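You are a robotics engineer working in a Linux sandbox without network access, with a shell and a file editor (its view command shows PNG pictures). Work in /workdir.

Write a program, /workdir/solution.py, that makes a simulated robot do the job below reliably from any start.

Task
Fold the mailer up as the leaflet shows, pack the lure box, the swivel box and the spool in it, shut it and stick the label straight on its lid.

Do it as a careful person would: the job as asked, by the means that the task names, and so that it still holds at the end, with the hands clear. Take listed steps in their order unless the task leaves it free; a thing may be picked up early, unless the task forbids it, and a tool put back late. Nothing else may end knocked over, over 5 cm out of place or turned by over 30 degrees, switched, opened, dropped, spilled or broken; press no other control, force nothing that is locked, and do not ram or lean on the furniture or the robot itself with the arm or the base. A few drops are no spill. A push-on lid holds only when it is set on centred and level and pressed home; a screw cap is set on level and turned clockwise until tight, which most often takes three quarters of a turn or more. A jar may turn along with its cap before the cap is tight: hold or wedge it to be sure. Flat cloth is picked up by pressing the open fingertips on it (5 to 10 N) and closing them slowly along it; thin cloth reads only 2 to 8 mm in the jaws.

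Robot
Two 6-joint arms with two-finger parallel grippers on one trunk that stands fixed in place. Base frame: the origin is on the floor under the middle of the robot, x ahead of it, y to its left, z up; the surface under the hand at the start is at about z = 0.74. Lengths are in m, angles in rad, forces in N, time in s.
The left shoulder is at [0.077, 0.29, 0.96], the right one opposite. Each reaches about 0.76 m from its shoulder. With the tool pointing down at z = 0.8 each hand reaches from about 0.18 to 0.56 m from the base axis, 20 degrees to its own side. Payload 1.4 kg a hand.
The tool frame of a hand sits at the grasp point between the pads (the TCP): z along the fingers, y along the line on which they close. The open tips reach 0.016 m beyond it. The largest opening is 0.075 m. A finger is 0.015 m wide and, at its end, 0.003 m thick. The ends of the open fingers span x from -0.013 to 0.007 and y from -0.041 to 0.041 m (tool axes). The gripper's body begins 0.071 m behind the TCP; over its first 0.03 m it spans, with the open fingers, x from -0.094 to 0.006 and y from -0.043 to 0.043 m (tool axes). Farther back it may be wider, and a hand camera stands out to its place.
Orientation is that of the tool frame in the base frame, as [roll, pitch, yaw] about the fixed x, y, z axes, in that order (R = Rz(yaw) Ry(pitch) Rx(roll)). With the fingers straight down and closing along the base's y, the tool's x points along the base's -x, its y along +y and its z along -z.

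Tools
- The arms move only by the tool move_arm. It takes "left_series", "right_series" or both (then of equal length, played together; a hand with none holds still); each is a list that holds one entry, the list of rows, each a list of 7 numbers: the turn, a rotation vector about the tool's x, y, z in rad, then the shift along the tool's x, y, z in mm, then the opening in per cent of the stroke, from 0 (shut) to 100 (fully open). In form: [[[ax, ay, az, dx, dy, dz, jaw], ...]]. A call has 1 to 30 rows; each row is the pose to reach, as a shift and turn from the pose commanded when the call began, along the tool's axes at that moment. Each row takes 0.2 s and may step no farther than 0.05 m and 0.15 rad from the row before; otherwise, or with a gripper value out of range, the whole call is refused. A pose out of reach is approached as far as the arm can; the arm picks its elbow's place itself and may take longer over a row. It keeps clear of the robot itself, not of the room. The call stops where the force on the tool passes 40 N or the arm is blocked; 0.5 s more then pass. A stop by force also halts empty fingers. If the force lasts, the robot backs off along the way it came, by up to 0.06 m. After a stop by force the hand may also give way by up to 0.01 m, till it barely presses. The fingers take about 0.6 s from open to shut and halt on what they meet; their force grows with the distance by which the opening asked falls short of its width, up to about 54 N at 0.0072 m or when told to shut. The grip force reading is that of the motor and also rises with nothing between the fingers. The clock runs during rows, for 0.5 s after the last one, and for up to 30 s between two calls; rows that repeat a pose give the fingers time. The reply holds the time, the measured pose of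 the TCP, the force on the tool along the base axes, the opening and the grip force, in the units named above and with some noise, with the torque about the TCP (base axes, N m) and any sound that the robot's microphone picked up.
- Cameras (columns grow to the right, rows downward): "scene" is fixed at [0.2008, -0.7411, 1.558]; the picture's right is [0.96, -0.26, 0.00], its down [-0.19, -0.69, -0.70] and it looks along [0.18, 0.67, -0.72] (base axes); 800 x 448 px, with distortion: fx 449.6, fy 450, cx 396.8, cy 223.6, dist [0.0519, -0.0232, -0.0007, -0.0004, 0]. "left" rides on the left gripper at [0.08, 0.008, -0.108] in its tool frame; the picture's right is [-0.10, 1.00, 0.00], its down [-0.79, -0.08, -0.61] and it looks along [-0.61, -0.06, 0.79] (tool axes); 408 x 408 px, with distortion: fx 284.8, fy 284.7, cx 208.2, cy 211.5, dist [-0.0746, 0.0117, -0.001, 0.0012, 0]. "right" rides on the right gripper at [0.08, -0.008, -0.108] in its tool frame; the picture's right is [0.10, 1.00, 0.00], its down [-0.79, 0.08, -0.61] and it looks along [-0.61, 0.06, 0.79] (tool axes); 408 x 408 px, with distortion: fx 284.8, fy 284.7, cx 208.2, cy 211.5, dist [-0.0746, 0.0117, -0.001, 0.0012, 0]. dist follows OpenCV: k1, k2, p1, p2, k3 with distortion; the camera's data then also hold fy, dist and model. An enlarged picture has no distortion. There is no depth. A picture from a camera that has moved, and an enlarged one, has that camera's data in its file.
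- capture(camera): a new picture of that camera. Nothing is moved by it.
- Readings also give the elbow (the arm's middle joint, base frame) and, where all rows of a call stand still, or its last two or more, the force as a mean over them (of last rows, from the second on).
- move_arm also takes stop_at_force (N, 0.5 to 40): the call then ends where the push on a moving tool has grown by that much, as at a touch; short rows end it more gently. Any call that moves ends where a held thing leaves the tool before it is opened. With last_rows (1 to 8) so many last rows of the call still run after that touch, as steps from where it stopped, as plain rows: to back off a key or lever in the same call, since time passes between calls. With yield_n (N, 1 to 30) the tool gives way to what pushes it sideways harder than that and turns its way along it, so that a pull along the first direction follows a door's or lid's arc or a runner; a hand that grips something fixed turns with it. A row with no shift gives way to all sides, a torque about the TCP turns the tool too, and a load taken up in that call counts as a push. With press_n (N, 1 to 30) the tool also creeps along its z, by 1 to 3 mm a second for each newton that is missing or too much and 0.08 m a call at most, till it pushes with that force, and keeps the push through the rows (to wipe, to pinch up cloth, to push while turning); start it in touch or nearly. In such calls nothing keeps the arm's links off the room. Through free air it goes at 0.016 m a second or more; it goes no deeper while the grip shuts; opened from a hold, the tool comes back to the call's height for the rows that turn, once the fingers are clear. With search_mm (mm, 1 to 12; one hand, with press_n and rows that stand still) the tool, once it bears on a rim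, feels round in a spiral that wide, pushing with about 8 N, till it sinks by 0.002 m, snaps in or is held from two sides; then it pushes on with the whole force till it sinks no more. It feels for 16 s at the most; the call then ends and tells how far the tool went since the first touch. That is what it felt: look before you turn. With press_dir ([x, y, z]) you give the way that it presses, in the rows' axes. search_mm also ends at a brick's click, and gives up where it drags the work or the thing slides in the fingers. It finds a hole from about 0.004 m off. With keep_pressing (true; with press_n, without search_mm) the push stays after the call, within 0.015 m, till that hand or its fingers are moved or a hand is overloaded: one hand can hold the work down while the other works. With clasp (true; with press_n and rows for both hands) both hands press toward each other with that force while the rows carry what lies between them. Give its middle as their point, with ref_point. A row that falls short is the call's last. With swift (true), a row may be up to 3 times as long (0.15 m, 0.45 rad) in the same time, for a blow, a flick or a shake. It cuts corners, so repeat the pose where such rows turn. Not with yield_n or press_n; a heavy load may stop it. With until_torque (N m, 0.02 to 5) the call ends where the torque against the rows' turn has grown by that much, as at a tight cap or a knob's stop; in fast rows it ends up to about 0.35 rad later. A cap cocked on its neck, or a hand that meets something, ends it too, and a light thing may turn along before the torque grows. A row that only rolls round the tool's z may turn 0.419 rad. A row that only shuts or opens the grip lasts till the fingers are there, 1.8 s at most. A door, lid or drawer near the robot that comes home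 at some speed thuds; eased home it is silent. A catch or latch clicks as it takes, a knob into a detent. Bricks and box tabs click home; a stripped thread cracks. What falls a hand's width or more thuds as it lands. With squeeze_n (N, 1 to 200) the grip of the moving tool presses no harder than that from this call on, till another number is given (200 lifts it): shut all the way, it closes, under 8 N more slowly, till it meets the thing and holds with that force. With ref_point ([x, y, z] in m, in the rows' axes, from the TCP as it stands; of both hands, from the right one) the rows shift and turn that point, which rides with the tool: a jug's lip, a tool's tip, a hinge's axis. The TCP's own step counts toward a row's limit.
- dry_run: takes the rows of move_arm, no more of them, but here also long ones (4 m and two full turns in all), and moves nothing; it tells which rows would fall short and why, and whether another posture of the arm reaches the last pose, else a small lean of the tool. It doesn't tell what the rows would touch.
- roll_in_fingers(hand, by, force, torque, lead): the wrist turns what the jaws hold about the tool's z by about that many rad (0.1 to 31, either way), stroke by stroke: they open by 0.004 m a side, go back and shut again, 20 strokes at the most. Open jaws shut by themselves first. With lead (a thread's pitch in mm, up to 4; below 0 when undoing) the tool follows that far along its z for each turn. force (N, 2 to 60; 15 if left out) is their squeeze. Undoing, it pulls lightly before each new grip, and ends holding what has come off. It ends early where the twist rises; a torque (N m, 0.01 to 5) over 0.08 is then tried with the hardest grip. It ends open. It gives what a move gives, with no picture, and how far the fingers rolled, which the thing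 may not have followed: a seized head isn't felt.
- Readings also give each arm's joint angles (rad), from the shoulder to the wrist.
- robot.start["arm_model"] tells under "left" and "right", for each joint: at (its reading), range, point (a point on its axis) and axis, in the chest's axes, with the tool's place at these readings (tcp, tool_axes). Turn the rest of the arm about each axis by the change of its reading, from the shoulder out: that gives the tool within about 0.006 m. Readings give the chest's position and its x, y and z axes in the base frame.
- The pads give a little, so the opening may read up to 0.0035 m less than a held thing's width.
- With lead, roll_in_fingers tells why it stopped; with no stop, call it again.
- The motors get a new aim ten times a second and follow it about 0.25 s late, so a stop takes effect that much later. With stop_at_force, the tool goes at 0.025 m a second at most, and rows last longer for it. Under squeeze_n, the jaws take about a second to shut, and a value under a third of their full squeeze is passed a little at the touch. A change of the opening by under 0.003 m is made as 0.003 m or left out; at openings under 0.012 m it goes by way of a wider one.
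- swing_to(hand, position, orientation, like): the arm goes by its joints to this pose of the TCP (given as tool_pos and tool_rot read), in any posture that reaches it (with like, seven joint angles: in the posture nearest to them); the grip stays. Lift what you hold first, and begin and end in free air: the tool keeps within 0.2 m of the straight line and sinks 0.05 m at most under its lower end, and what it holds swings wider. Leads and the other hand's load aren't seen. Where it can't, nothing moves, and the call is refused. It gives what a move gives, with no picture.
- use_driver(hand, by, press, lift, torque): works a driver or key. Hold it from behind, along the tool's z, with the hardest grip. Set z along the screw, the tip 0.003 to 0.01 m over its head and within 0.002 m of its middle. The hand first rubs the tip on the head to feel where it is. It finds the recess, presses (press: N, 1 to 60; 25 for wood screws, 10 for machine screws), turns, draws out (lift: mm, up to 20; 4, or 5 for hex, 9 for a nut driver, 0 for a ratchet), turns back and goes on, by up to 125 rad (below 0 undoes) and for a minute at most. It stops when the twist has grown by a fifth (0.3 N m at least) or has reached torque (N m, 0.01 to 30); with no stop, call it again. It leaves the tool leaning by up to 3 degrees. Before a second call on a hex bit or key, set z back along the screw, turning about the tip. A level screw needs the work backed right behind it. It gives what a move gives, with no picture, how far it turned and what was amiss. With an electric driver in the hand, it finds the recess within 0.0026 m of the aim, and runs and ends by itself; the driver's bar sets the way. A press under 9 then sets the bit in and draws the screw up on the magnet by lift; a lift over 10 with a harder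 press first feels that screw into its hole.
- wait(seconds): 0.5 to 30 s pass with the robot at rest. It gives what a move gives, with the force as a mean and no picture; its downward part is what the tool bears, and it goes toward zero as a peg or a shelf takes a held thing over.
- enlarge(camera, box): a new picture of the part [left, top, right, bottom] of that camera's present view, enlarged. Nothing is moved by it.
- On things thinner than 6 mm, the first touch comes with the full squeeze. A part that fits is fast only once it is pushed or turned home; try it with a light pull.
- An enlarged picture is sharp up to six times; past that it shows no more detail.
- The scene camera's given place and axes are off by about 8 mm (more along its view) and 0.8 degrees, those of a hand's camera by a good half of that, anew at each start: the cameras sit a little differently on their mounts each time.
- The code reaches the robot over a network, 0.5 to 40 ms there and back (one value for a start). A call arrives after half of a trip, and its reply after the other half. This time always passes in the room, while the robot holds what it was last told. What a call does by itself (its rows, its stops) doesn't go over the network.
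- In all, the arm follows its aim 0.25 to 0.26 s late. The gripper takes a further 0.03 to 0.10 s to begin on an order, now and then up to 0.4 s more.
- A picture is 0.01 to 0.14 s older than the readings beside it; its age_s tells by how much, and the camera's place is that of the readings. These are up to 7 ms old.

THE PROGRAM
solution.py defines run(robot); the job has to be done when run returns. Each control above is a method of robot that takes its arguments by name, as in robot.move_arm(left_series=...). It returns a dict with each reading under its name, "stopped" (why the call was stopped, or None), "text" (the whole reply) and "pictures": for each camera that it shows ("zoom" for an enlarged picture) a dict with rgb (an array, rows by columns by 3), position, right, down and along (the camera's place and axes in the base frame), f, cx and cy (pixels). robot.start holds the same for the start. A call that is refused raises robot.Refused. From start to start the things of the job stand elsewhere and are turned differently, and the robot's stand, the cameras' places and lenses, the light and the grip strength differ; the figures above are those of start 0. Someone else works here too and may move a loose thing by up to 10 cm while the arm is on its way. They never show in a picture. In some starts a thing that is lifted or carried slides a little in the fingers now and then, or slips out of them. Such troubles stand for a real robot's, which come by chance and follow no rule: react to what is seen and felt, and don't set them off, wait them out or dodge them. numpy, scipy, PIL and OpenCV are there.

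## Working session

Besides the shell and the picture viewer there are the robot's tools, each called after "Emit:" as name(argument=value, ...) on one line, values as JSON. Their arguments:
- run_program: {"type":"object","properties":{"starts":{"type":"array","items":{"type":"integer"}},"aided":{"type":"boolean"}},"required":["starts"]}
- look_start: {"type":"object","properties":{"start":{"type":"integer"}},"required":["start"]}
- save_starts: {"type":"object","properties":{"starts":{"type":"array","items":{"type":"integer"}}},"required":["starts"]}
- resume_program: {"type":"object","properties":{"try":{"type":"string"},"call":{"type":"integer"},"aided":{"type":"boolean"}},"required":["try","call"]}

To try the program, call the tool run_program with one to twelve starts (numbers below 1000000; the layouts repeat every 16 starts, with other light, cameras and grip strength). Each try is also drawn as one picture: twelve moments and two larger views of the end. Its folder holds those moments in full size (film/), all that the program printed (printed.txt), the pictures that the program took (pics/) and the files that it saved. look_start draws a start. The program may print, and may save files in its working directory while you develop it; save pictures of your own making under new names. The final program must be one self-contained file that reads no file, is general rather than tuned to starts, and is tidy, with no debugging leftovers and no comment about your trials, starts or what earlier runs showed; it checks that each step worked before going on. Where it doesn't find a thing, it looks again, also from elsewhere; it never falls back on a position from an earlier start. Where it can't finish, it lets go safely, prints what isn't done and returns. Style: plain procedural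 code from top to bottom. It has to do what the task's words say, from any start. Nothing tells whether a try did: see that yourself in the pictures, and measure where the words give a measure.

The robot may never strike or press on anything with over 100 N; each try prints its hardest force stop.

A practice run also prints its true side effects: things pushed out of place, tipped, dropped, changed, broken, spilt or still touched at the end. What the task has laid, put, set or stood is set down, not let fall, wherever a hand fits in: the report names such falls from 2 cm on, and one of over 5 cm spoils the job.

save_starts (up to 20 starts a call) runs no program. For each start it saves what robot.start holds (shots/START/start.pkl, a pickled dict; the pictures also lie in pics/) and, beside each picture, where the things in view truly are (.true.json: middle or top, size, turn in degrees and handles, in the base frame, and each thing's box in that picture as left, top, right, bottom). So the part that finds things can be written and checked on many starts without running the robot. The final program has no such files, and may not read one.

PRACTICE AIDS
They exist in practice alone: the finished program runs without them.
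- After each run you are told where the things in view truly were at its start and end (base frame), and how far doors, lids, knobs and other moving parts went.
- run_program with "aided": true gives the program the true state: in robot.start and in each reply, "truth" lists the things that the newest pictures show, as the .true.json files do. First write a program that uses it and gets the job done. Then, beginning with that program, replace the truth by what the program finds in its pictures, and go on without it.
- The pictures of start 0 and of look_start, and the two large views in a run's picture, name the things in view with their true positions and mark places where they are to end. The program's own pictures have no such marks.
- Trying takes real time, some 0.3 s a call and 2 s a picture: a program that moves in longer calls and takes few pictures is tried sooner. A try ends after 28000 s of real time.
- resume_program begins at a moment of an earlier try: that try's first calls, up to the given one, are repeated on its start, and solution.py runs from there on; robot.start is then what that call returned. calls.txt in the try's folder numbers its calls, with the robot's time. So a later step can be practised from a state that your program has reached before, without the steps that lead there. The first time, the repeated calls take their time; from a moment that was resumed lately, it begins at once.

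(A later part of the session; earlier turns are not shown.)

```bash
cd /workdir; cat src/60_fold.py
```

```text
# ---------------------------------------------------------------- folding the mailer up

# Holding the front wall: how far to the side, the hand's tilt, and how far up the wall.
DEEP, SHALLOW, PINCH_PRESS = (45, 33, 41), (28, 20, 52), 13
# Rolling a side over: on_side's figures from row to row.
ROLL = [(0, 13, 5, 73, 26, 0, 14, 15, 0), (4, 32, 12, 73, 26, 0, 16, 18, 0), (9, 60, 13, 73, 26, 0, 16, 26, 0),
        (12, 75, 14, 50, 0, 0, 12, 30, -4), (16, 91, 15, 50, 0, 0, 8, 33, -4), (22, 91, 45, 48, 0, 62, 0, 33, -4),
        (27, 91, 75, 48, 0, 62, 0, 30, -3), (31, 91, 100, 48, 0, 60, 0, 30, -2), (37, 91, 135, 48, 0, 47, 0, 30, -2),
        (43, 91, 165, 50, 0, 27, 0, 30, -2), (45, 90, 173, 50, 0, 21, 0, 30, -1.5)]


def lead(slope):
    """The angle at which a hand takes the front wall when that slopes by this angle."""
    return slope + ramp(slope, (30, 18), (55, 0))


def fork(h, slope, floor, radius, off, opening):
    """The pose with the outer fingertip `off` mm from the front wall, which slopes by one angle, the floor by the other."""
    x, tilt, _ = S['pinch'][h]
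    foot = swing([x, 47.5, 1.5], -EY, floor, 95)
    return at(h, swing(foot, -EY, slope, radius, off), 90, 90 - lead(slope), 90, tilt, 0.375 * opening)


def wall_pinch(h, angle):
    """The pose at which the hand that has taken the front wall holds it at this angle."""
    x, tilt, radius = S['pinch'][h]
    T = at(h, swing([x, -47.5, 1.5], -EY, angle, radius), 90, 90 - angle, 90, tilt)
    return S['held'][h] @ inv(S['box']) @ T


def behind_lid(h, angle, out=0, up=0):
    """The pose with the shut fingers behind the lid as it rises. They reach in past its wing."""
    yaw, dip, roll, radius, off = ramp(angle, (12, 20, 44, 10, 137, -15), (21, 19, 31, 15, 135, -15), (30, 11, 22, 28, 134, -13),
                                       (40, 4, 19, 42, 130, -12), (50, -4, 16, 58, 126, -11), (60, -12, 12, 78, 122, -10),
                                       (70, -18, 7, 88, 117, -9), (80, -20, 1, 90, 113, -7), (100, -24, -5, 90, 110, -6))
    yaw, dip, roll = np.radians([yaw, dip + out * dip / 240, roll])
    z = mirror(h, [-np.cos(dip) * np.cos(yaw), np.cos(dip) * np.sin(yaw), -np.sin(dip)])
    across = -SIDE[h] * unit(np.cross(UP, z))
    R = np.c_[across, np.cross(z, across), z] @ turn(2, -SIDE[h] * roll)
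    p = [61 + out, 47.5 + radius + (126 - radius) * min(out / 50, 1), off + up]
    return on('back', {'back': angle}, S['box'] @ frame(mirror(h, p) / 1000, R))


def behind_back_ear(h, angle, wall, off=0):
    heading, lean, gap = ramp(angle, (0, 164, 52, -9), (40, 163, 48, -6), (80, 160, 42, -4), (125, 150, 32, -3))
    wall += 11 * np.cos(np.radians(angle))
    rise, inward = swing(0, EY, wall, 1), swing(0, EY, wall, 0, 1)
    return at(h, swing(np.array([89.8, 47.5, 1.5]) + 24 * rise, EX, angle, 31, gap + off, inward), heading, lean, -90)


def before_front_ear(h, angle, wall, off=-5):
    rise, inward = swing(0, -EY, wall, 1), swing(0, -EY, wall, 0, 1)
    return at(h, swing(np.array([89.8, -47.5, 1.5]) + 45 * rise, EX, angle, 30, off, inward), 90, 90 - wall, 90, 38)


def on_side(h, outer, inner, radius, depth, width, lean, tilt, off):
    """The pose with the inner finger, `depth` from its tip, on the inner wall's outside, `radius` from its crease."""
    apex = swing(swing([93.2, -0.3 * depth, 1.5], EX, outer, 73.2), EX, outer + inner / 2, 6.7)
    T = at(h, swing(apex, EX, outer + inner, radius, off), 180, lean, -90, -tilt, width / 2 + 0.23 * depth)
    return backed(T, -depth)


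def on_back_wall():
    return at('right', [42, 102, 2], 173, 41)


def at_front_edge(angle, beyond=0, lean=10):
    """The pose with the near fingertip at the blank's front edge, as that rises about the back wall's foot."""
    return at('left', swing([34, 47.5, 0], -EY, angle, 168 + beyond), 90, ramp(angle, (20, lean), (65, 30)), 90, finger=37.5)


def lift_front_edge(lean):
    """A finger bears on the blank's front edge, low down, and carries it up by friction."""
    h, beyond = 'left', at_front_edge(0, 9, lean)
    travel(h, raised(beyond, 45), jaw=100)
    go(h, raised(beyond, 8), rest=1)
    go(h, raised(beyond, -5), step=0.003, rest=1)
    felt, press = (miss(h)[2] - 5) * UP, 3 * (past_edge(S['box']) > 0)
    go(h, raised(beyond, felt[2]), push=-press * UP)
    go(h, raised(at_front_edge(0, 0, lean), felt[2]), step=0.002, push=along(h, 6 * EY - press * UP), rest=2)
    felt = along(h, felt + miss(h)[1] * EY) / 1000
    print('  bears', lean, miss(h), felt*1000)
    angles = np.r_[0, 1, 3, 6, np.arange(10, 81, 5)]
    follow(h, [shifted(at_front_edge(a, 0, lean), felt) for a in angles],
           [swing(0, -EY, a, -ramp(a, (20, 6), (50, 3.6)), ramp(a, (0, -press), (1, 0), (14, 1.9))) for a in angles])
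    print('  top', miss(h))
    follow(h, [at_front_edge(a) for a in range(74, 30, -5)] + [shifted(at_front_edge(32, 18), along(h, [0.02, 0, 0.02]))],
           [0, 0, 0])


def tip_up_front():
    """Bend the flat blank at the back wall's foot, so that the front wall stays up in the air."""
    for _ in range(3):
        slide_to(S['station'])
        mark('slid')
        travel('right', raised(on_back_wall(), 40), jaw=0)
        hold('right', on_back_wall())
        pressed = S['box']
        for lean in ((2, -5, 16)[int(S['robot'].start['left_tool_pos'][0] * 1e4) % 3], 10, 10, 2, 10, 10):
            lift_front_edge(lean)
            S['tipped'], S['angles'] = True, {'back': 20}
            if look('left', 'back')[0] > 20:
                return
            if np.abs(put(pressed, OUTLINE) - put(S['box'], OUTLINE)).max() > 0.025:
                break
        S['tipped'], S['angles'] = False, {}
        travel('left', aside('left'))
        stand_aside('right')
        look('right', doubt=2)
    raise Failed('the front edge could not be lifted')


def take_front_wall(h, slope, floor=0, pinch=DEEP):
    """Fork the front wall's edge and shut the fingers on it."""
    S['pinch'][h] = pinch
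    below, opening = (-22, 80) if floor else (-20, 55)
    ready = fork(h, slope, floor, 94, below - 2, opening)
    travel(h, raised(ready, 45), jaw=opening)
    go(h, ready, step=0.012, rest=1)
    go(h, fork(h, slope, floor, pinch[2], below, opening), step=0.012, rest=1)
    openings = [j for j in (65, 50, 35, 22, 0, 0, 0, 0) if j < opening]
    follow(h, [fork(h, slope, floor, pinch[2], ramp(j, (0, -1), (35, -14), (opening, below)), j) for j in openings], jaw=openings)
    need(S['reply'][h + '_grip_width'] > 0.0008, 'the fingers missed the front wall')
    S['wall'], S['held'][h] = lead(slope), S['box']


def turn_front_wall(h, angle):
    angles = np.linspace(S['wall'], angle, int(abs(angle - S['wall']) / 4) + 3)[1:]
    follow(h, [wall_pinch(h, t) for t in angles], [0, 0, -PINCH_PRESS])
    S['wall'] = S['angles']['front'] = angle


def release_front_wall(h):
    follow(h, [S['aim'][h]] * 5, [[0, 0, -4], [0, 0, 0]], jaw=[0, 0, 20, 35, 45])
    clear = backed(S['aim'][h], 96 - S['pinch'][h][2])
    go(h, clear, shifted(clear, along(h, [0.02, -0.02, 0.02])), step=0.015)
    travel(h, aside(h))


def hand_over(h, pinch=DEEP):
    """This hand takes the front wall from the other one."""
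    take_front_wall(h, S['wall'], 0, pinch)
    turn_front_wall(h, S['wall'])
    release_front_wall(OTHER[h])


def shift_mailer(h, poses, yaws=(-102, -92, -82), cost=lambda M: 0):
    """This hand, which holds the front wall, slides the mailer to where there is most room for these poses."""
    grasp, here = inv(S['box']) @ S['aim'][h], put(S['box'], SLABS['floor'])
    poses = poses + [(h, S['aim'][h], 0), (h, backed(S['aim'][h], 55), 45)]
    card = card_points(S['angles'])

    def effort(M):
        halfway = (put(M, card) + put(S['box'], card)) / 2
        way = np.linalg.norm(put(M, SLABS['floor']) - here, axis=1).max()
        return 5 * way + tightness(clearance(halfway).min() + 0.008) + cost(M)

    goal = best_place(poses, S['angles'], yaws, cost=effort)
    print('shift', h, goal[:2, 3] * 1000, np.degrees(yaw_of(goal)), 'ease', round(1000 * ease(poses)), round(1000 * ease([(k, goal @ inv(S['box']) @ T, j) for k, T, j in poses])))
    if np.abs(put(goal, SLABS['floor']) - here).max() > 0.008:
        go(h, S['aim'][h], push=-2 * UP, rest=1)
        follow(h, [M @ grasp for M in line(S['box'], goal, 0.01, 0.05)])
        S['held'][h], S['box'] = goal @ inv(S['box']) @ S['held'][h], goal
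        turn_front_wall(h, S['wall'])


def fold_back_ear(h, wall):
    y = 47.5 + min(22 / np.tan(np.radians(wall)), 50)
    travel(h, at(h, [166, y - 22, 62], 160, 50, -90), jaw=0)
    go(h, at(h, [156, y, 6], 164, 52, -90), step=0.015, rest=1)
    go(h, at(h, [122, y, 6], 164, 52, -90), step=0.008)
    angles = np.arange(0, 126, 7)
    inward = swing(0, EY, wall, 0, 1)
    follow(h, [behind_back_ear(h, e, wall) for e in angles], [swing(0, EX, e, 0, ramp(e, (0, 0.5), (20, 3.4)), inward) for e in angles])
    see('back ear top', h)
    follow(h, [behind_back_ear(h, e, wall, -5) for e in range(114, 50, -12)], [0, 0, 0])
    go(h, backed(S['aim'][h], 60))


def fold_front_ear(h, wall):
    T = before_front_ear(h, 0, wall, -16)
    travel(h, raised(backed(S['aim'][h], 30), 30), backed(T, 70), jaw=0)
    go(h, T, step=0.012)
    angles = np.arange(0, 176, 8)
    inward = swing(0, -EY, wall, 0, 1)
    follow(h, [before_front_ear(h, e, wall) for e in angles], [swing(0, EX, e, 0, ramp(e, (0, 0.5), (20, 3.7)), inward) for e in angles])
    see('front ear top', h)
    follow(h, [before_front_ear(h, e, wall, -10) for e in range(165, 70, -12)], [0, 0, 0])
    go(h, raised(backed(S['aim'][h], 40), 40))


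def rock(h, start, end):
    """Tip the mailer, held by its front wall, so that the flap on its far side comes off the table."""
    pivot = S['held'][h] @ frame(mirror(h, [0.0932, 0, 0]))
    held = inv(pivot) @ wall_pinch(h, S['wall'])
    follow(h, [pivot @ frame(R=turn(1, -SIDE[h] * np.radians(a))) @ held for a in np.linspace(start, end, 6)[1:]],
           [0, 0, -1 if end else -PINCH_PRESS], rest=2)


def roll_side(h):
    """Raise the side flap and roll its inner wall over the ears."""
    T = on_side(h, *ramp(0, *ROLL))
    before = shifted(T, along(h, 0.018 * EX))
    travel(h, raised(before, 60), jaw=0)
    rock(OTHER[h], 0, 7)
    go(h, before, step=0.015, rest=1)
    go(h, T, step=0.004, push=along(h, -2 * EX), rest=2)
    rock(OTHER[h], 7, 0); see('scooped')
    path = [ramp(t, *ROLL) for t in range(1, 46)]
    forces = [swing(0, EX, p[0] + p[1], -ramp(t, (5, 2), (12, 0)), ramp(t, (0, 1.3), (16, 1.5), (19, 3.5), (39, 3.5), (45, 1)))
              for t, p in enumerate(path, 1)]
    follow(h, [on_side(h, *p) for p in path], forces, [p[4] / 0.75 for p in path], rest=0)


def lock_side(h, clicks):
    """Squeeze the rolled walls together and work the inner one down until its tab clicks into the floor."""
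    T = on_side(h, 90, 180, 50, 0, 9.7, 0, 30, -1.5)
    go(h, T, jaw=0, push=np.zeros(3), rest=4)
    need(0.007 < S['reply'][h + '_grip_width'] < 0.0105, 'the side did not fold flat')
    top = at(h, [89.5 + miss(h)[0], 0, 77], 150, 18)
    for squeeze in (9, 6):
        go(h, T, rest=3, squeeze_n=squeeze)
        play({h: [T] * 7}, push={h: -np.linspace(6, 20, 6)[:, None] * UP})
        see('dragged', h); print(S['clicks'] - clicks, miss(h))
        if S['clicks'] > clicks:
            break
    move(h, raised(T, -8), push=np.zeros(3))
    go(h, S['aim'][h], jaw=40, rest=3, squeeze_n=200)
    go(h, raised(backed(S['aim'][h], 45), 38))
    for force in (10, 15, 20):
        if S['clicks'] == clicks:
            travel(h, raised(top, 30), jaw=0)
            hold(h, top, force)
            see('pressed', h); print(S['clicks'] - clicks, miss(h))
            let_go(h, 35)
    need(S['clicks'] > clicks, 'a side wall did not click home')


def raise_back_wall(h, start):
    """Lift the wing, reach under it and swing the lid up, with the back wall, until the ears lock in the side walls."""
    start = min(start, 66)
    T, lift = behind_lid(h, start, 70, -5), ramp(start, (22, 42), (45, 12), (60, 0))
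    travel(h, raised(backed(T, 60), 60), jaw=0)
    go(h, backed(T, 40), T, behind_lid(h, start, 52, lift), behind_lid(h, start, 22, lift / 4), behind_lid(h, start - 1), step=0.012)
    see('under', h); print(miss(h))
    angles = np.r_[np.arange(start, 58, 4), np.arange(max(start, 60), 99, 2)]
    follow(h, [behind_lid(h, t) for t in angles],
           [swing(0, EY, t, 0, ramp(t, (start, 1), (start + 8, 2.6), (76, 2.6), (86, 6))) for t in angles])
    see('back top'); print(miss(h))
    go(h, behind_lid(h, 86), push=np.zeros(3))
    travel(h, at(h, [175, 58, 125], 178, 62, -75))


def fold_ears(h):
    back, front = ('back ear', -SIDE[h]), ('front ear', -SIDE[h])
    wall, = look(h, 'back')
    todo = [back, front]
    for _ in range(3):
        if back in todo:
            fold_back_ear(h, wall)
            S['angles'][back] = 65
        if front in todo:
            fold_front_ear(h, S['wall'])
            S['angles'][front] = 90
        wall, *ears = look(h, 'back', back, front)
        todo = [name for name, angle, least in zip((back, front), ears, (45, 60)) if angle < least]
        if not todo:
            return
    raise Failed('an ear does not stay folded')


def fold_side(h):
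    s, clicks = -SIDE[h], S['clicks']
    roll_side(h)
    lock_side(h, clicks)
    S['angles'].update({('outer', s): 90, ('top', s): 83, ('inner', s): 97, ('front ear', s): 90})


def fold_up():
    tip_up_front()
    mark('V')
    take_front_wall('left', S['angles']['back'], S['angles']['back'])
    stand_aside('right')
    go('left', wall_pinch('left', S['wall']), push=-6 * UP, step=0.008, rest=1)
    S['tipped'], S['angles']['back'] = False, 30
    turn_front_wall('left', 82)
    mark('P')
    shift_mailer('left', ear_poses('right') + taking_poses('right'))
    fold_ears('right')
    hand_over('right')
    shift_mailer('right', ear_poses('left') + side_poses('left') + taking_poses('left'))
    mark('H1')
    fold_ears('left')
    turn_front_wall('right', 90)
    mark('E2')
    fold_side('left')
    look('left', 'back')
    hand_over('left')
    shift_mailer('left', side_poses('right') + back_poses())
    look('right', 'back')
    mark('H2')
    fold_side('right')
    wall, = look('right', 'back')
    for _ in range(3):
        raise_back_wall('right', wall)
        S['angles'].update({'back': 88, ('wing', 1): 20, ('back ear', -1): 90, ('back ear', 1): 90})
        wall, _ = look('right', 'back', ('wing', 1))
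        if wall > 83:
            travel('right', aside('right'), parked('right'))
            mark('B')
            shift_mailer('left', packing_poses(), (-76, -66, -56), packing_cost)
            release_front_wall('left')
            return
    raise Failed('the back wall does not stand')
```

```bash
cd /workdir; for k in 34 40 46; do echo == $k; ls runs/084_start$k runs/084_start$k/* | head -80 | tr '\n' ' '; echo; done; cat runs/084_start34/out.txt | cut -c1-220 | tail -60
```

```text
== 34
runs/084_start34/calls.txt runs/084_start34/film.png runs/084_start34/log.pkl runs/084_start34/look083.jpg runs/084_start34/look083.pkl runs/084_start34/look093.jpg runs/084_start34/look093.pkl runs/084_start34/look105.jpg runs/084_start34/look105.pkl runs/084_start34/look114.jpg runs/084_start34/look114.pkl runs/084_start34/look123.jpg runs/084_start34/look123.pkl runs/084_start34/look132.jpg runs/084_start34/look132.pkl runs/084_start34/look141.jpg runs/084_start34/look141.pkl runs/084_start34/look147.jpg runs/084_start34/look147.pkl runs/084_start34/look159.jpg runs/084_start34/look159.pkl runs/084_start34/look168.jpg runs/084_start34/look168.pkl runs/084_start34/look177.jpg runs/084_start34/look177.pkl runs/084_start34/look188.jpg runs/084_start34/look188.pkl runs/084_start34/look203.jpg runs/084_start34/look203.pkl runs/084_start34/look216.jpg runs/084_start34/look216.pkl runs/084_start34/look231.jpg runs/084_start34/look231.pkl runs/084_start34/out.txt runs/084_start34/printed.txt runs/084_start34/s243_fail.png runs/084_start34/s244_fail.jpg runs/084_start34/s245_fail.jpg runs/084_start34/solution.py runs/084_start34/state_E2.pkl runs/084_start34/state_H1.pkl runs/084_start34/state_P.pkl runs/084_start34/state_V.pkl runs/084_start34/state_cal.pkl runs/084_start34/state_ready.pkl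 runs/084_start34/state_slid.pkl  runs/084_start34: calls.txt film film.png log.pkl look083.jpg look083.pkl look093.jpg look093.pkl look105.jpg look105.pkl look114.jpg look114.pkl look123.jpg look123.pkl look132.jpg look132.pkl look141.jpg look141.pkl look147.jpg look147.pkl look159.jpg look159.pkl look168.jpg look168.pkl look177.jpg look177.pkl look188.jpg look188.pkl look203.jpg look203.pkl look216.jpg look216.pkl 
== 40
runs/084_start40/calls.txt runs/084_start40/film.png runs/084_start40/log.pkl runs/084_start40/look077.jpg runs/084_start40/look077.pkl runs/084_start40/look087.jpg runs/084_start40/look087.pkl runs/084_start40/look099.jpg runs/084_start40/look099.pkl runs/084_start40/look108.jpg runs/084_start40/look108.pkl runs/084_start40/look119.jpg runs/084_start40/look119.pkl runs/084_start40/look134.jpg runs/084_start40/look134.pkl runs/084_start40/look147.jpg runs/084_start40/look147.pkl runs/084_start40/look162.jpg runs/084_start40/look162.pkl runs/084_start40/out.txt runs/084_start40/printed.txt runs/084_start40/s201_fail.png runs/084_start40/s202_fail.jpg runs/084_start40/s203_fail.jpg runs/084_start40/solution.py runs/084_start40/state_E2.pkl runs/084_start40/state_H1.pkl runs/084_start40/state_P.pkl runs/084_start40/state_V.pkl runs/084_start40/state_cal.pkl runs/084_start40/state_ready.pkl runs/084_start40/state_slid.pkl  runs/084_start40: calls.txt film film.png log.pkl look077.jpg look077.pkl look087.jpg look087.pkl look099.jpg look099.pkl look108.jpg look108.pkl look119.jpg look119.pkl look134.jpg look134.pkl look147.jpg look147.pkl look162.jpg look162.pkl out.txt pics printed.txt s201_fail.png s202_fail.jpg s203_fail.jpg solution.py state_E2.pkl state_H1.pkl state_P.pkl state_V.pkl state_cal.pkl state_ready.pkl state_slid.pkl  runs/084_start40/film: 00_0s.png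 01_23s.png 02_43s.png 03_70s.png 04_97s.png 05_118s.png 06_147s.png 07_175s.png 08_220s.png 09_277s.png 
== 46
runs/084_start46/calls.txt runs/084_start46/film.png runs/084_start46/log.pkl runs/084_start46/look086.jpg runs/084_start46/look086.pkl runs/084_start46/look097.jpg runs/084_start46/look097.pkl runs/084_start46/look109.jpg runs/084_start46/look109.pkl runs/084_start46/look118.jpg runs/084_start46/look118.pkl runs/084_start46/look132.jpg runs/084_start46/look132.pkl runs/084_start46/look147.jpg runs/084_start46/look147.pkl runs/084_start46/look160.jpg runs/084_start46/look160.pkl runs/084_start46/look175.jpg runs/084_start46/look175.pkl runs/084_start46/look193.jpg runs/084_start46/look193.pkl runs/084_start46/look206.jpg runs/084_start46/look206.pkl runs/084_start46/look238.jpg runs/084_start46/look238.pkl runs/084_start46/look247.jpg runs/084_start46/look247.pkl runs/084_start46/look256.jpg runs/084_start46/look256.pkl runs/084_start46/look275.jpg runs/084_start46/look275.pkl runs/084_start46/look295.jpg runs/084_start46/look295.pkl runs/084_start46/look322.jpg runs/084_start46/look322.pkl runs/084_start46/look332.jpg runs/084_start46/look332.pkl runs/084_start46/look343.jpg runs/084_start46/look343.pkl runs/084_start46/look349.jpg runs/084_start46/look349.pkl runs/084_start46/look356.jpg runs/084_start46/look356.pkl runs/084_start46/look367.jpg runs/084_start46/look367.pkl runs/084_start46/look376.jpg runs/084_start46/look376.pkl runs/084_start46/look382.jpg runs/084_start46/look382.pkl runs/084_start46/look395.jpg runs/084_start46/look395.pkl runs/084_start46/look400.jpg runs/084_start46/look400.pkl runs/084_start46/look415.jpg runs/084_start46/look415.pkl runs/084_start46/look445.jpg runs/084_start46/look445.pkl runs/084_start46/look469.jpg runs/084_start46/look469.pkl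 runs/084_start46/out.txt runs/084_start46/printed.txt runs/084_start46/s390_tuck.png runs/084_start46/s436_pinch.jpg runs/084_start46/s439_twisted.jpg runs/084_start46/s445_held.jpg runs/084_start46/s476_end.png runs/084_start46/solution.py runs/084_start46/state_B.pkl runs/084_start46/state_D.pkl runs/084_start46/state_E2.pkl runs/084_start46/state_H1.pkl runs/084_start46/state_H2.pkl runs/084_start46/state_L.pkl runs/084_start46/state_P.pkl runs/084_start46/state_T.pkl runs/084_start46/state_V.pkl runs/084_start46/state_W.pkl runs/084_start46/state_cal.pkl runs/084_start46/state_end.pkl runs/084_start46/state_fold.pkl 
cal [1.1 0.5 1.1 0.4 0.9 1.6 1.3 1.6 0.7 0.8 0.6 0.8 0.9 2. ] [462.6 -18.4 -79.4]
== cal 43 71
  ! 44 None ['every row is in reach']
goal [451. 103.] -92.0 0.36730287020006364 0.5680000000000012
  pick spool (34, 0, 0) felt -4.020579302376643 width 0.0 [-0.3 -1.5 -0.1]
  pick spool (34, 0, 0) felt -3.15794545599823 width 0.0528 [-0.7  1.7  1.7]
  pick lure box (22, 0, 0) felt -4.704572863122087 width 0.0345 [ 1.5  1.  -0.5]
  [83] look r 0.98 M(461,-17,-79) err(2,1,-0.3) 
== ready 83 143
  slide 149 12 -31
  ! 84 None ['every row is in reach']
  touch [-4.5 -1.2] [array([-3.1,  1.7, -0.4]), array([8.2, 2.3, 2.3])]
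  [93] look r 0.98 M(454,102,-89) err(2,-0,-0.4) 
  slide 16 17 -35
== slid 93 162
  bears 2 [0.6 2.9 1.3] [ 2.9  0.1 -3.6]
  top [  0.1   0.5 -10.2]
  [105] look l 0.88 M(454,102,-90) err(-1,3,-0.7) B=-2/0
  bears 10 [0.1 5.1 3.1] [ 5.1  0.  -4.9]
  top [ -0.6   1.1 -10.7]
  [114] look l 0.74 M(454,106,-91) err(-1,5,-1.2) B=-2/0
  bears 10 [-0.   7.1  4.3] [ 7.1 -0.2 -4.7]
  top [ -0.4   0.  -11.4]
  [123] look l 0.73 M(456,109,-93) err(-1,6,-0.5) B=-2/0
  bears 2 [-12.   44.   15.1] [44.  -2.2 -3.5]
  top [ -1.5   1.8 -12.2]
  [132] look l 0.86 M(460,109,-93) err(-1,2,-0.3) B=-2/0
  bears 10 [0.2 4.9 4.3] [ 4.9 -0.3 -5.4]
  top [ -1.    1.6 -10.9]
  [141] look l 0.80 M(460,112,-95) err(-1,5,-0.9) B=-1/1
  [147] look r 0.98 M(465,118,-94) err(5,1,-0.9) 
  slide 25 20 -20
== slid 147 273
  bears 2 [0.3 4.5 2.5] [ 4.5 -0.3 -3.7]
  top [ -1.8   1.4 -10.1]
  [159] look l 0.81 M(465,116,-96) err(-2,4,-0.5) B=-1/1
  bears 10 [-0.7  5.7  3.3] [ 5.7 -0.6 -4.9]
  top [ -1.6   0.7 -10.6]
  [168] look l 0.88 M(470,119,-97) err(-1,2,-0.0) B=6/7
  bears 10 [-1.8  6.8  5. ] [ 6.8 -0.9 -4.8]
  top [ -5.3  -3.8 -10.7]
  [177] look l 0.70 M(469,125,-99) err(2,6,-0.3) B=34/31
== V 177 335
== P 186 356
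shift left [469.  125.3] -99.13889641278149 ease 53 53
  [188] look r 0.97 M(475,126,-99) err(5,0,-0.8) B=30/30
[193] back ear top: M(482,117,741,y-100,t0) F=81 B=24 rbe=127
[199] front ear top: M(485,119,741,y-98,t0) F=81 B=24 rfe=167 rbe=64
  [203] look r 0.97 M(480,127,-98) err(3,-2,0.3) B=24/25 rbe=67/64 rfe=79/91
shift right [482. 119.] -86.0 ease -41 21
== H1 214 415
  [216] look l 0.89 M(486,115,-88) err(1,1,1.2) B=23/26
[221] back ear top: M(494,109,741,y-87,t0) F=81 B=26 lbe=122 rfe=91 rbe~=64
[227] front ear top: M(496,108,741,y-88,t0) F=81 B=26 lfe=12 lbe=61 rfe=91 rbe=64
  [231] look l 0.80 M(486,112,-88) err(-1,3,0.7) B=22/26 lbe=58/61 lfe=85/12
== E2 232 451
[238] scooped: M(495,104,741,y-87,t0) F=89 B=26 lfe=12 lbe=61 lO=4 lT=9 lI=8 rfe=91 rbe=64
FAILED fold the side did not fold flat ['fold_up:1614', 'fold_side:1593', 'lock_side:1537', 'need:924']
[245] fail: M(495,104,741,y-87,t0) F=89 B=26 lfe=12 lbe=61 lT=1 lI=-1 rfe=91 rbe=64
```

```bash
cd /workdir; cat src/10_arm.py
```

```text
import re
from itertools import product

import cv2
import numpy as np
from scipy.optimize import least_squares
from scipy.spatial.transform import Rotation as Rot

TABLE = 0.74
HANDS = ('left', 'right')
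SIDE = {'left': 1, 'right': -1}
OTHER = {'left': 'right', 'right': 'left'}
UP = np.array([0, 0, 1.0])

S = {}      # what the program knows so far: readings, calibration, places


class Failed(Exception):
    """A step did not work and cannot be put right."""


# ---------------------------------------------------------------- poses

def unit(v):
    return np.asarray(v, float) / np.linalg.norm(v)


def turn(axis, angle):
    """Rotation matrix about x, y or z (0, 1, 2); angle in rad."""
    c, s = np.cos(angle), np.sin(angle)
    i, j = (axis + 1) % 3, (axis + 2) % 3
    R = np.eye(3)
    R[i, i], R[i, j], R[j, i], R[j, j] = c, -s, s, c
    return R


def frame(p=(0, 0, 0), R=np.eye(3)):
    T = np.eye(4)
    T[:3, :3], T[:3, 3] = R, p
    return T


def small(v):
    """The pose of a rotation vector followed by a shift."""
    return frame(v[3:6], cv2.Rodrigues(np.array(v[:3], float))[0])


def flat(x, y, yaw, z=TABLE):
    return frame([x, y, z], turn(2, yaw))


def inv(T):
    return frame(-T[:3, :3].T @ T[:3, 3], T[:3, :3].T)


def put(T, X):
    return np.asarray(X) @ T[:3, :3].T + T[:3, 3]


def shifted(T, d):
    return frame(T[:3, 3] + d, T[:3, :3])


def rotvec(R):
    return Rot.from_matrix(R[:3, :3]).as_rotvec()


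def yaw_of(T):
    return np.arctan2(T[1, 0], T[0, 0])


def wrap(a, period=2 * np.pi):
    return (a + period / 2) % period - period / 2


# ---------------------------------------------------------------- arms
# A hand's pose is that of its fingertips' middle, with the tool's axes.

TO_TIP = frame([0, 0, 0.016])
WRIST_TO_TIP = np.array([0.044, 0, 0.1823])
TOOL_AT_ZERO = np.array([[0, 0, 1.0], [0, 1, 0], [-1, 0, 0]])
LIMITS = np.array([[-2.5, 2.5], [-1.536, 2.059], [0.45, 3.054], [-1.536, 1.536], [0.035, 3.107], [-2.059, 2.059]])
PLAY = np.radians(0.1)
STIFFNESS = np.array([80, 80, 80, 12, 12, 12.0])     # N m per rad
MOST_GIVE = 0.122       # an arm that stays much farther behind its order counts as blocked
# The corners of the open gripper and of its camera.
HULL = np.array([[x, s * y, z] for s in (-1, 1) for x, y, z in [
    (0.006, 0.041, 0), (-0.006, 0.041, 0), (0.008, 0.06, -0.086), (-0.097, 0.06, -0.076),
    (-0.1, 0.045, -0.126), (0.1, 0.025, -0.116), (0.1, 0.025, -0.146)]])


def forward(h, q):
    s = SIDE[h]
    R = turn(2, -s * q[0])
    p = np.array([0.06, 0.3 * s, 0.96]) + R @ [0.02, 0, 0]
    for angle, link in ((q[1], [0, 0, 0.264]), (q[2] - np.pi / 2, [0.245, 0, 0.06]), (q[3], [0.074, 0, 0])):
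        R = R @ turn(1, angle)
        p = p + R @ link
    R = R @ turn(2, s * (q[4] - np.pi / 2)) @ turn(0, -s * q[5]) @ TOOL_AT_ZERO
    return frame(p + R @ WRIST_TO_TIP, R)


def joints_for(h, T):
    """The joint angles for a pose; beyond its reach the elbow comes out stretched."""
    s = SIDE[h]
    w = T[:3, 3] - T[:3, :3] @ WRIST_TO_TIP - [0.06, 0.3 * s, 0.96]
    swing = np.arctan2(w[1], w[0])
    M = turn(2, -swing) @ T[:3, :3] @ TOOL_AT_ZERO.T
    pitch = wrap(np.arctan2(-M[2, 0], M[0, 0]) - np.pi / 2) + np.pi / 2
    x, z = np.hypot(w[0], w[1]) - 0.02 - 0.074 * np.cos(pitch), w[2] + 0.074 * np.sin(pitch)
    upper, fore = 0.264, np.hypot(0.245, 0.06)
    bend = np.arccos(np.clip((x * x + z * z - upper ** 2 - fore ** 2) / (2 * upper * fore), -1, 1))
    shoulder = np.arctan2(x, z) - np.arctan2(fore * np.sin(bend), upper + fore * np.cos(bend))
    elbow = bend + np.arctan2(0.06, 0.245)
    return np.array([-s * swing, shoulder, elbow, pitch - shoulder - elbow + np.pi / 2,
                     np.pi / 2 + s * np.arcsin(np.clip(M[1, 0], -1, 1)), -s * np.arctan2(-M[1, 2], M[1, 1])])


def room(h, T):
    """How far (rad) the tightest joint is from its end at this pose."""
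    q = joints_for(h, T) - S['offset'][h]
    return min((q - LIMITS[:, 0]).min(), (LIMITS[:, 1] - q).min())


def wrist_motor(h, T):
    """The middle of the motor that stands out from the wrist."""
    q = joints_for(h, T)
    return put(T, -WRIST_TO_TIP) + turn(2, -SIDE[h] * q[0]) @ turn(1, q[1:4].sum() - np.pi / 2) @ [0, 0, 0.07]


def read_pose(h):
    r = S['reply']
    return frame(r[h + '_tool_pos'], Rot.from_euler('xyz', r[h + '_tool_rot']).as_matrix()) @ TO_TIP


def hand(h):
    """Where the hand truly is, by its calibrated readings."""
    return forward(h, joints_for(h, read_pose(h)) + S['offset'][h] - PLAY * S['way'][h])


def note(reply):
    for h in HANDS:
        moved = np.delete(np.array(reply[h + '_joint angles']) - S['reply'][h + '_joint angles'], 2)
        S['way'][h] = np.clip(S['way'][h] + moved / 0.004, -1, 1)
    S['reply'] = reply
    S['clicks'] += 'click' in reply['text']


def trailing(q, sense):
    """How far the joints' friction holds them behind their orders when they turn in these senses."""
    pitch = q[1] + q[2] + q[3] - np.pi / 2
    load = 8.85 * np.sin(q[1]) + 4.82 + 0.87 * np.cos(pitch)
    friction = [0.41, 0.38 + 0.1 * load, 0.89, 0.63 + 0.66 * abs(np.cos(pitch) * np.sin(q[4])),
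                0.72 + 0.455 * abs(np.sin(pitch) * np.cos(q[4])), 0.65]
    return np.radians(sense * friction - [0, 0.02 * load, 0.12, 0.08, 0.06, 0])


def sag(h, q, force):
    """How far the joints give when the fingertips push with this force."""
    tip = forward(h, q)[:3, 3]
    levers = np.array([forward(h, q + 1e-4 * e)[:3, 3] - tip for e in np.eye(6)]) / 1e-4
    give = levers @ force / STIFFNESS
    return give * MOST_GIVE / max(np.linalg.norm(give @ levers), MOST_GIVE)


def orders_for(h, poses, push):
    """The joint orders that take the hand through the poses. The push is one to end with, or one for each pose."""
    if push.ndim == 1:
        push = np.linspace(S['push'][h], push, len(poses) + 1)[1:]
    orders, last, give = [], joints_for(h, S['aim'][h]), sag(h, joints_for(h, S['aim'][h]), S['push'][h])
    for k, T in enumerate(poses):
        q, force = joints_for(h, T), push[min(k, len(push) - 1)]
        before, give = give, sag(h, q, force) if force.any() else np.zeros(6)
        S['sense'][h] = np.clip(S['sense'][h] + (q - last + give - before) / 0.002, -1, 1)
        orders.append(q - S['offset'][h] + trailing(q, S['sense'][h]) + give)
        last = q
    S['aim'][h], S['push'][h] = poses[-1], push[-1]
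    return orders


def rows_needed(h, a, b):
    poses = [forward(h, a + (b - a) * k / 4) @ inv(TO_TIP) for k in range(5)]
    steps = [inv(A) @ B for A, B in zip(poses, poses[1:])]
    return int(4 * max(max(np.linalg.norm(D[:3, 3]) / 0.04, np.linalg.norm(rotvec(D)) / 0.135) for D in steps)) + 1


def row(T, opening):
    """The robot's row for a pose of the fingertips, given in the tool's frame."""
    D = T @ inv(TO_TIP)
    return [*map(float, rotvec(D)), *map(float, 1000 * D[:3, 3]), float(opening)]


def send(stops, **options):
    """Send the hands through a list of joint orders with openings. If that ends early, returns what is left."""
    rows, last = [], S['order']
    for stop in stops:
        n = max(rows_needed(h, last[h], q) for h, (q, _) in stop.items())
        rows += [{h: (last[h] + (q - last[h]) * i / n, opening) for h, (q, opening) in stop.items()} for i in range(1, n + 1)]
        last = {h: q for h, (q, _) in stop.items()}
    for first in range(0, len(rows), 30):
        series, part = {}, rows[first:first + 30]
        for h in last:
            start = TO_TIP @ inv(forward(h, S['order'][h]))
            series[h + '_series'] = [[row(start @ forward(h, stop[h][0]), stop[h][1]) for stop in part]]
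            S['order'][h] = part[-1][h][0]
        note(S['robot'].move_arm(**series, **options))
        if S['reply']['stopped']:
            number = re.search(r'row (\d+)', S['reply']['stopped'])
            return rows[first + (max(int(number[1]) - 2, 0) if number else 0):]
        number = re.search(r'out of reach.*?row (\d+)', S['reply']['text'])
        if number:
            return rows[first + int(number[1]):]
    return None


def play(paths, jaw=None, push=None, **options):
    """Run the hands through their lists of poses, a pose a row. False if that was cut short.
    A hand's opening (per cent) and push are one for all poses or one for each."""
    count = max(len(p) for p in paths.values())
    jaws = {h: np.ravel((jaw or {}).get(h, S['jaw'][h])).tolist() for h in paths}
    S['jaw'].update({h: j[-1] for h, j in jaws.items()})
    orders = {h: orders_for(h, (list(p) + [p[-1]] * count)[:count], np.array((push or {}).get(h, S['push'][h]), float))
              for h, p in paths.items()}
    stops = [{h: (orders[h][k], jaws[h][min(k, len(jaws[h]) - 1)]) for h in paths} for k in range(count)]
    idle = {h: (S['order'][h], S['jaw'][h]) for h in HANDS if h not in paths}
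    jolts = 0
    for attempt in range(8):
        stops = send(stops, **options)
        if stops is None:
            return True
        cause, short = S['reply']['stopped'] or '', re.search(r'short by ([\d.]+) m and ([\d.]+) rad', S['reply']['text'])
        for h in HANDS:     # an early end takes both hands' orders back
            sync(h)
        if idle:
            send([idle] * 2)
        # A row that is nearly reached, a jolt, or card that brushed past open fingers is no reason to give up.
        if not cause and short and float(short[1]) < 0.03 and float(short[2]) < 0.15:
            if not stops:
                return True
            stops = stops[min(attempt, 2, len(stops) - 1):]
        elif 'force' in cause and jolts < 2:
            jolts += 1
        elif 'left the tool' not in cause or not all(j for h, (_, j) in {**idle, **stops[0]}.items() if h + ' hand' in cause):
            break
    for h in paths:
        S['aim'][h], S['sense'][h], S['push'][h] = hand(h), np.zeros(6), np.zeros(3)
    return False


def reachable(paths):
    """Whether the robot finds that the hands can go through their lists of poses, clear of its own body."""
    series = {}
    for h, poses in paths.items():
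        start = TO_TIP @ inv(forward(h, S['order'][h]))
        series[h + '_series'] = [[row(start @ forward(h, joints_for(h, T) - S['offset'][h]), S['jaw'][h]) for T in poses]]
    try:
        return 'short' not in S['robot'].dry_run(**series)['text']
    except S['robot'].Refused:
        return False


def sync(h):
    """Make the hand's order, and our record of it, the place where it is."""
    T = read_pose(h) @ inv(TO_TIP)
    try:
        note(S['robot'].swing_to(hand=h, position=T[:3, 3].tolist(), like=list(S['reply'][h + '_joint angles']),
                                 orientation=Rot.from_matrix(T[:3, :3]).as_euler('xyz').tolist()))
    except S['robot'].Refused:
        pass
    S['order'][h] = joints_for(h, T @ TO_TIP)


def line(A, B, step=0.02, swing=0.09):
    """Poses on the straight way from A (left out) to B."""
    v, d = rotvec(inv(A) @ B), B[:3, 3] - A[:3, 3]
    n = int(max(1, np.ceil(np.linalg.norm(d) / step), np.ceil(np.linalg.norm(v) / swing)))
    return [frame(A[:3, 3] + d * k / n, A[:3, :3] @ cv2.Rodrigues(v * k / n)[0]) for k in range(1, n + 1)]


def lines(A, stops, step=0.02, swing=0.09):
    return [T for a, b in zip([A] + list(stops), stops) for T in line(a, b, step, swing)]


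def arc(h, A, B):
    """Poses on the way from A (left out) to B along which the joints turn evenly."""
    a, b = joints_for(h, A), joints_for(h, B)
    coarse = [forward(h, a + (b - a) * k / 8) for k in range(9)]
    n = 8 * max(max(np.linalg.norm(P[:3, 3] - Q[:3, 3]) / 0.024, np.linalg.norm(rotvec(inv(P) @ Q)) / 0.11)
                for P, Q in zip(coarse, coarse[1:]))
    n = int(max(n, np.abs(b - a).max() / 0.11)) + 1
    return [forward(h, a + (b - a) * k / n) for k in range(1, n + 1)]


def move(h, *stops, step=0.02, jaw=None, push=None, rest=0, **options):
    """Move one hand in straight lines through the stops."""
    path = lines(S['aim'][h], stops, step)
    return play({h: path + path[-1:] * rest}, None if jaw is None else {h: jaw},
                None if push is None else {h: push}, **options)


def grip(h, jaw, **options):
    """Set the opening (per cent) and return the width that is reached."""
    play({h: [S['aim'][h]] * 5}, {h: jaw}, **options)
    return S['reply'][h + '_grip_width']


def begin(robot):
    S.update(robot=robot, reply=robot.start, clicks=0)
    for key in ('offset', 'way', 'sense'):
        S[key] = {h: np.zeros(6) for h in HANDS}
    S['push'] = {h: np.zeros(3) for h in HANDS}
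    S['aim'] = {h: read_pose(h) for h in HANDS}
    S['order'] = {h: joints_for(h, read_pose(h)) for h in HANDS}
    S['jaw'] = {h: 100 for h in HANDS}
    S['mount'] = {h: MOUNT[h] for h in HANDS}
    S.update(grey={}, held={}, pinch={h: DEEP for h in HANDS}, angles={}, place={}, tipped=False)


def pointing(p, heading, lean, roll=0):
    """A hand at p, leaning its fingers by `lean` degrees from straight down toward `heading`.
    At roll 0 the fingers' straight edges and the camera are on the side it leans away from."""
    heading, lean, roll = np.radians([heading, lean, roll])
    return frame(p, turn(2, heading) @ turn(1, -lean) @ turn(2, roll) @ np.diag([-1.0, 1, -1]))


def parked(h):
    return pointing([0.25, 0.33 * SIDE[h], 0.95], 9 * SIDE[h], 0)
```

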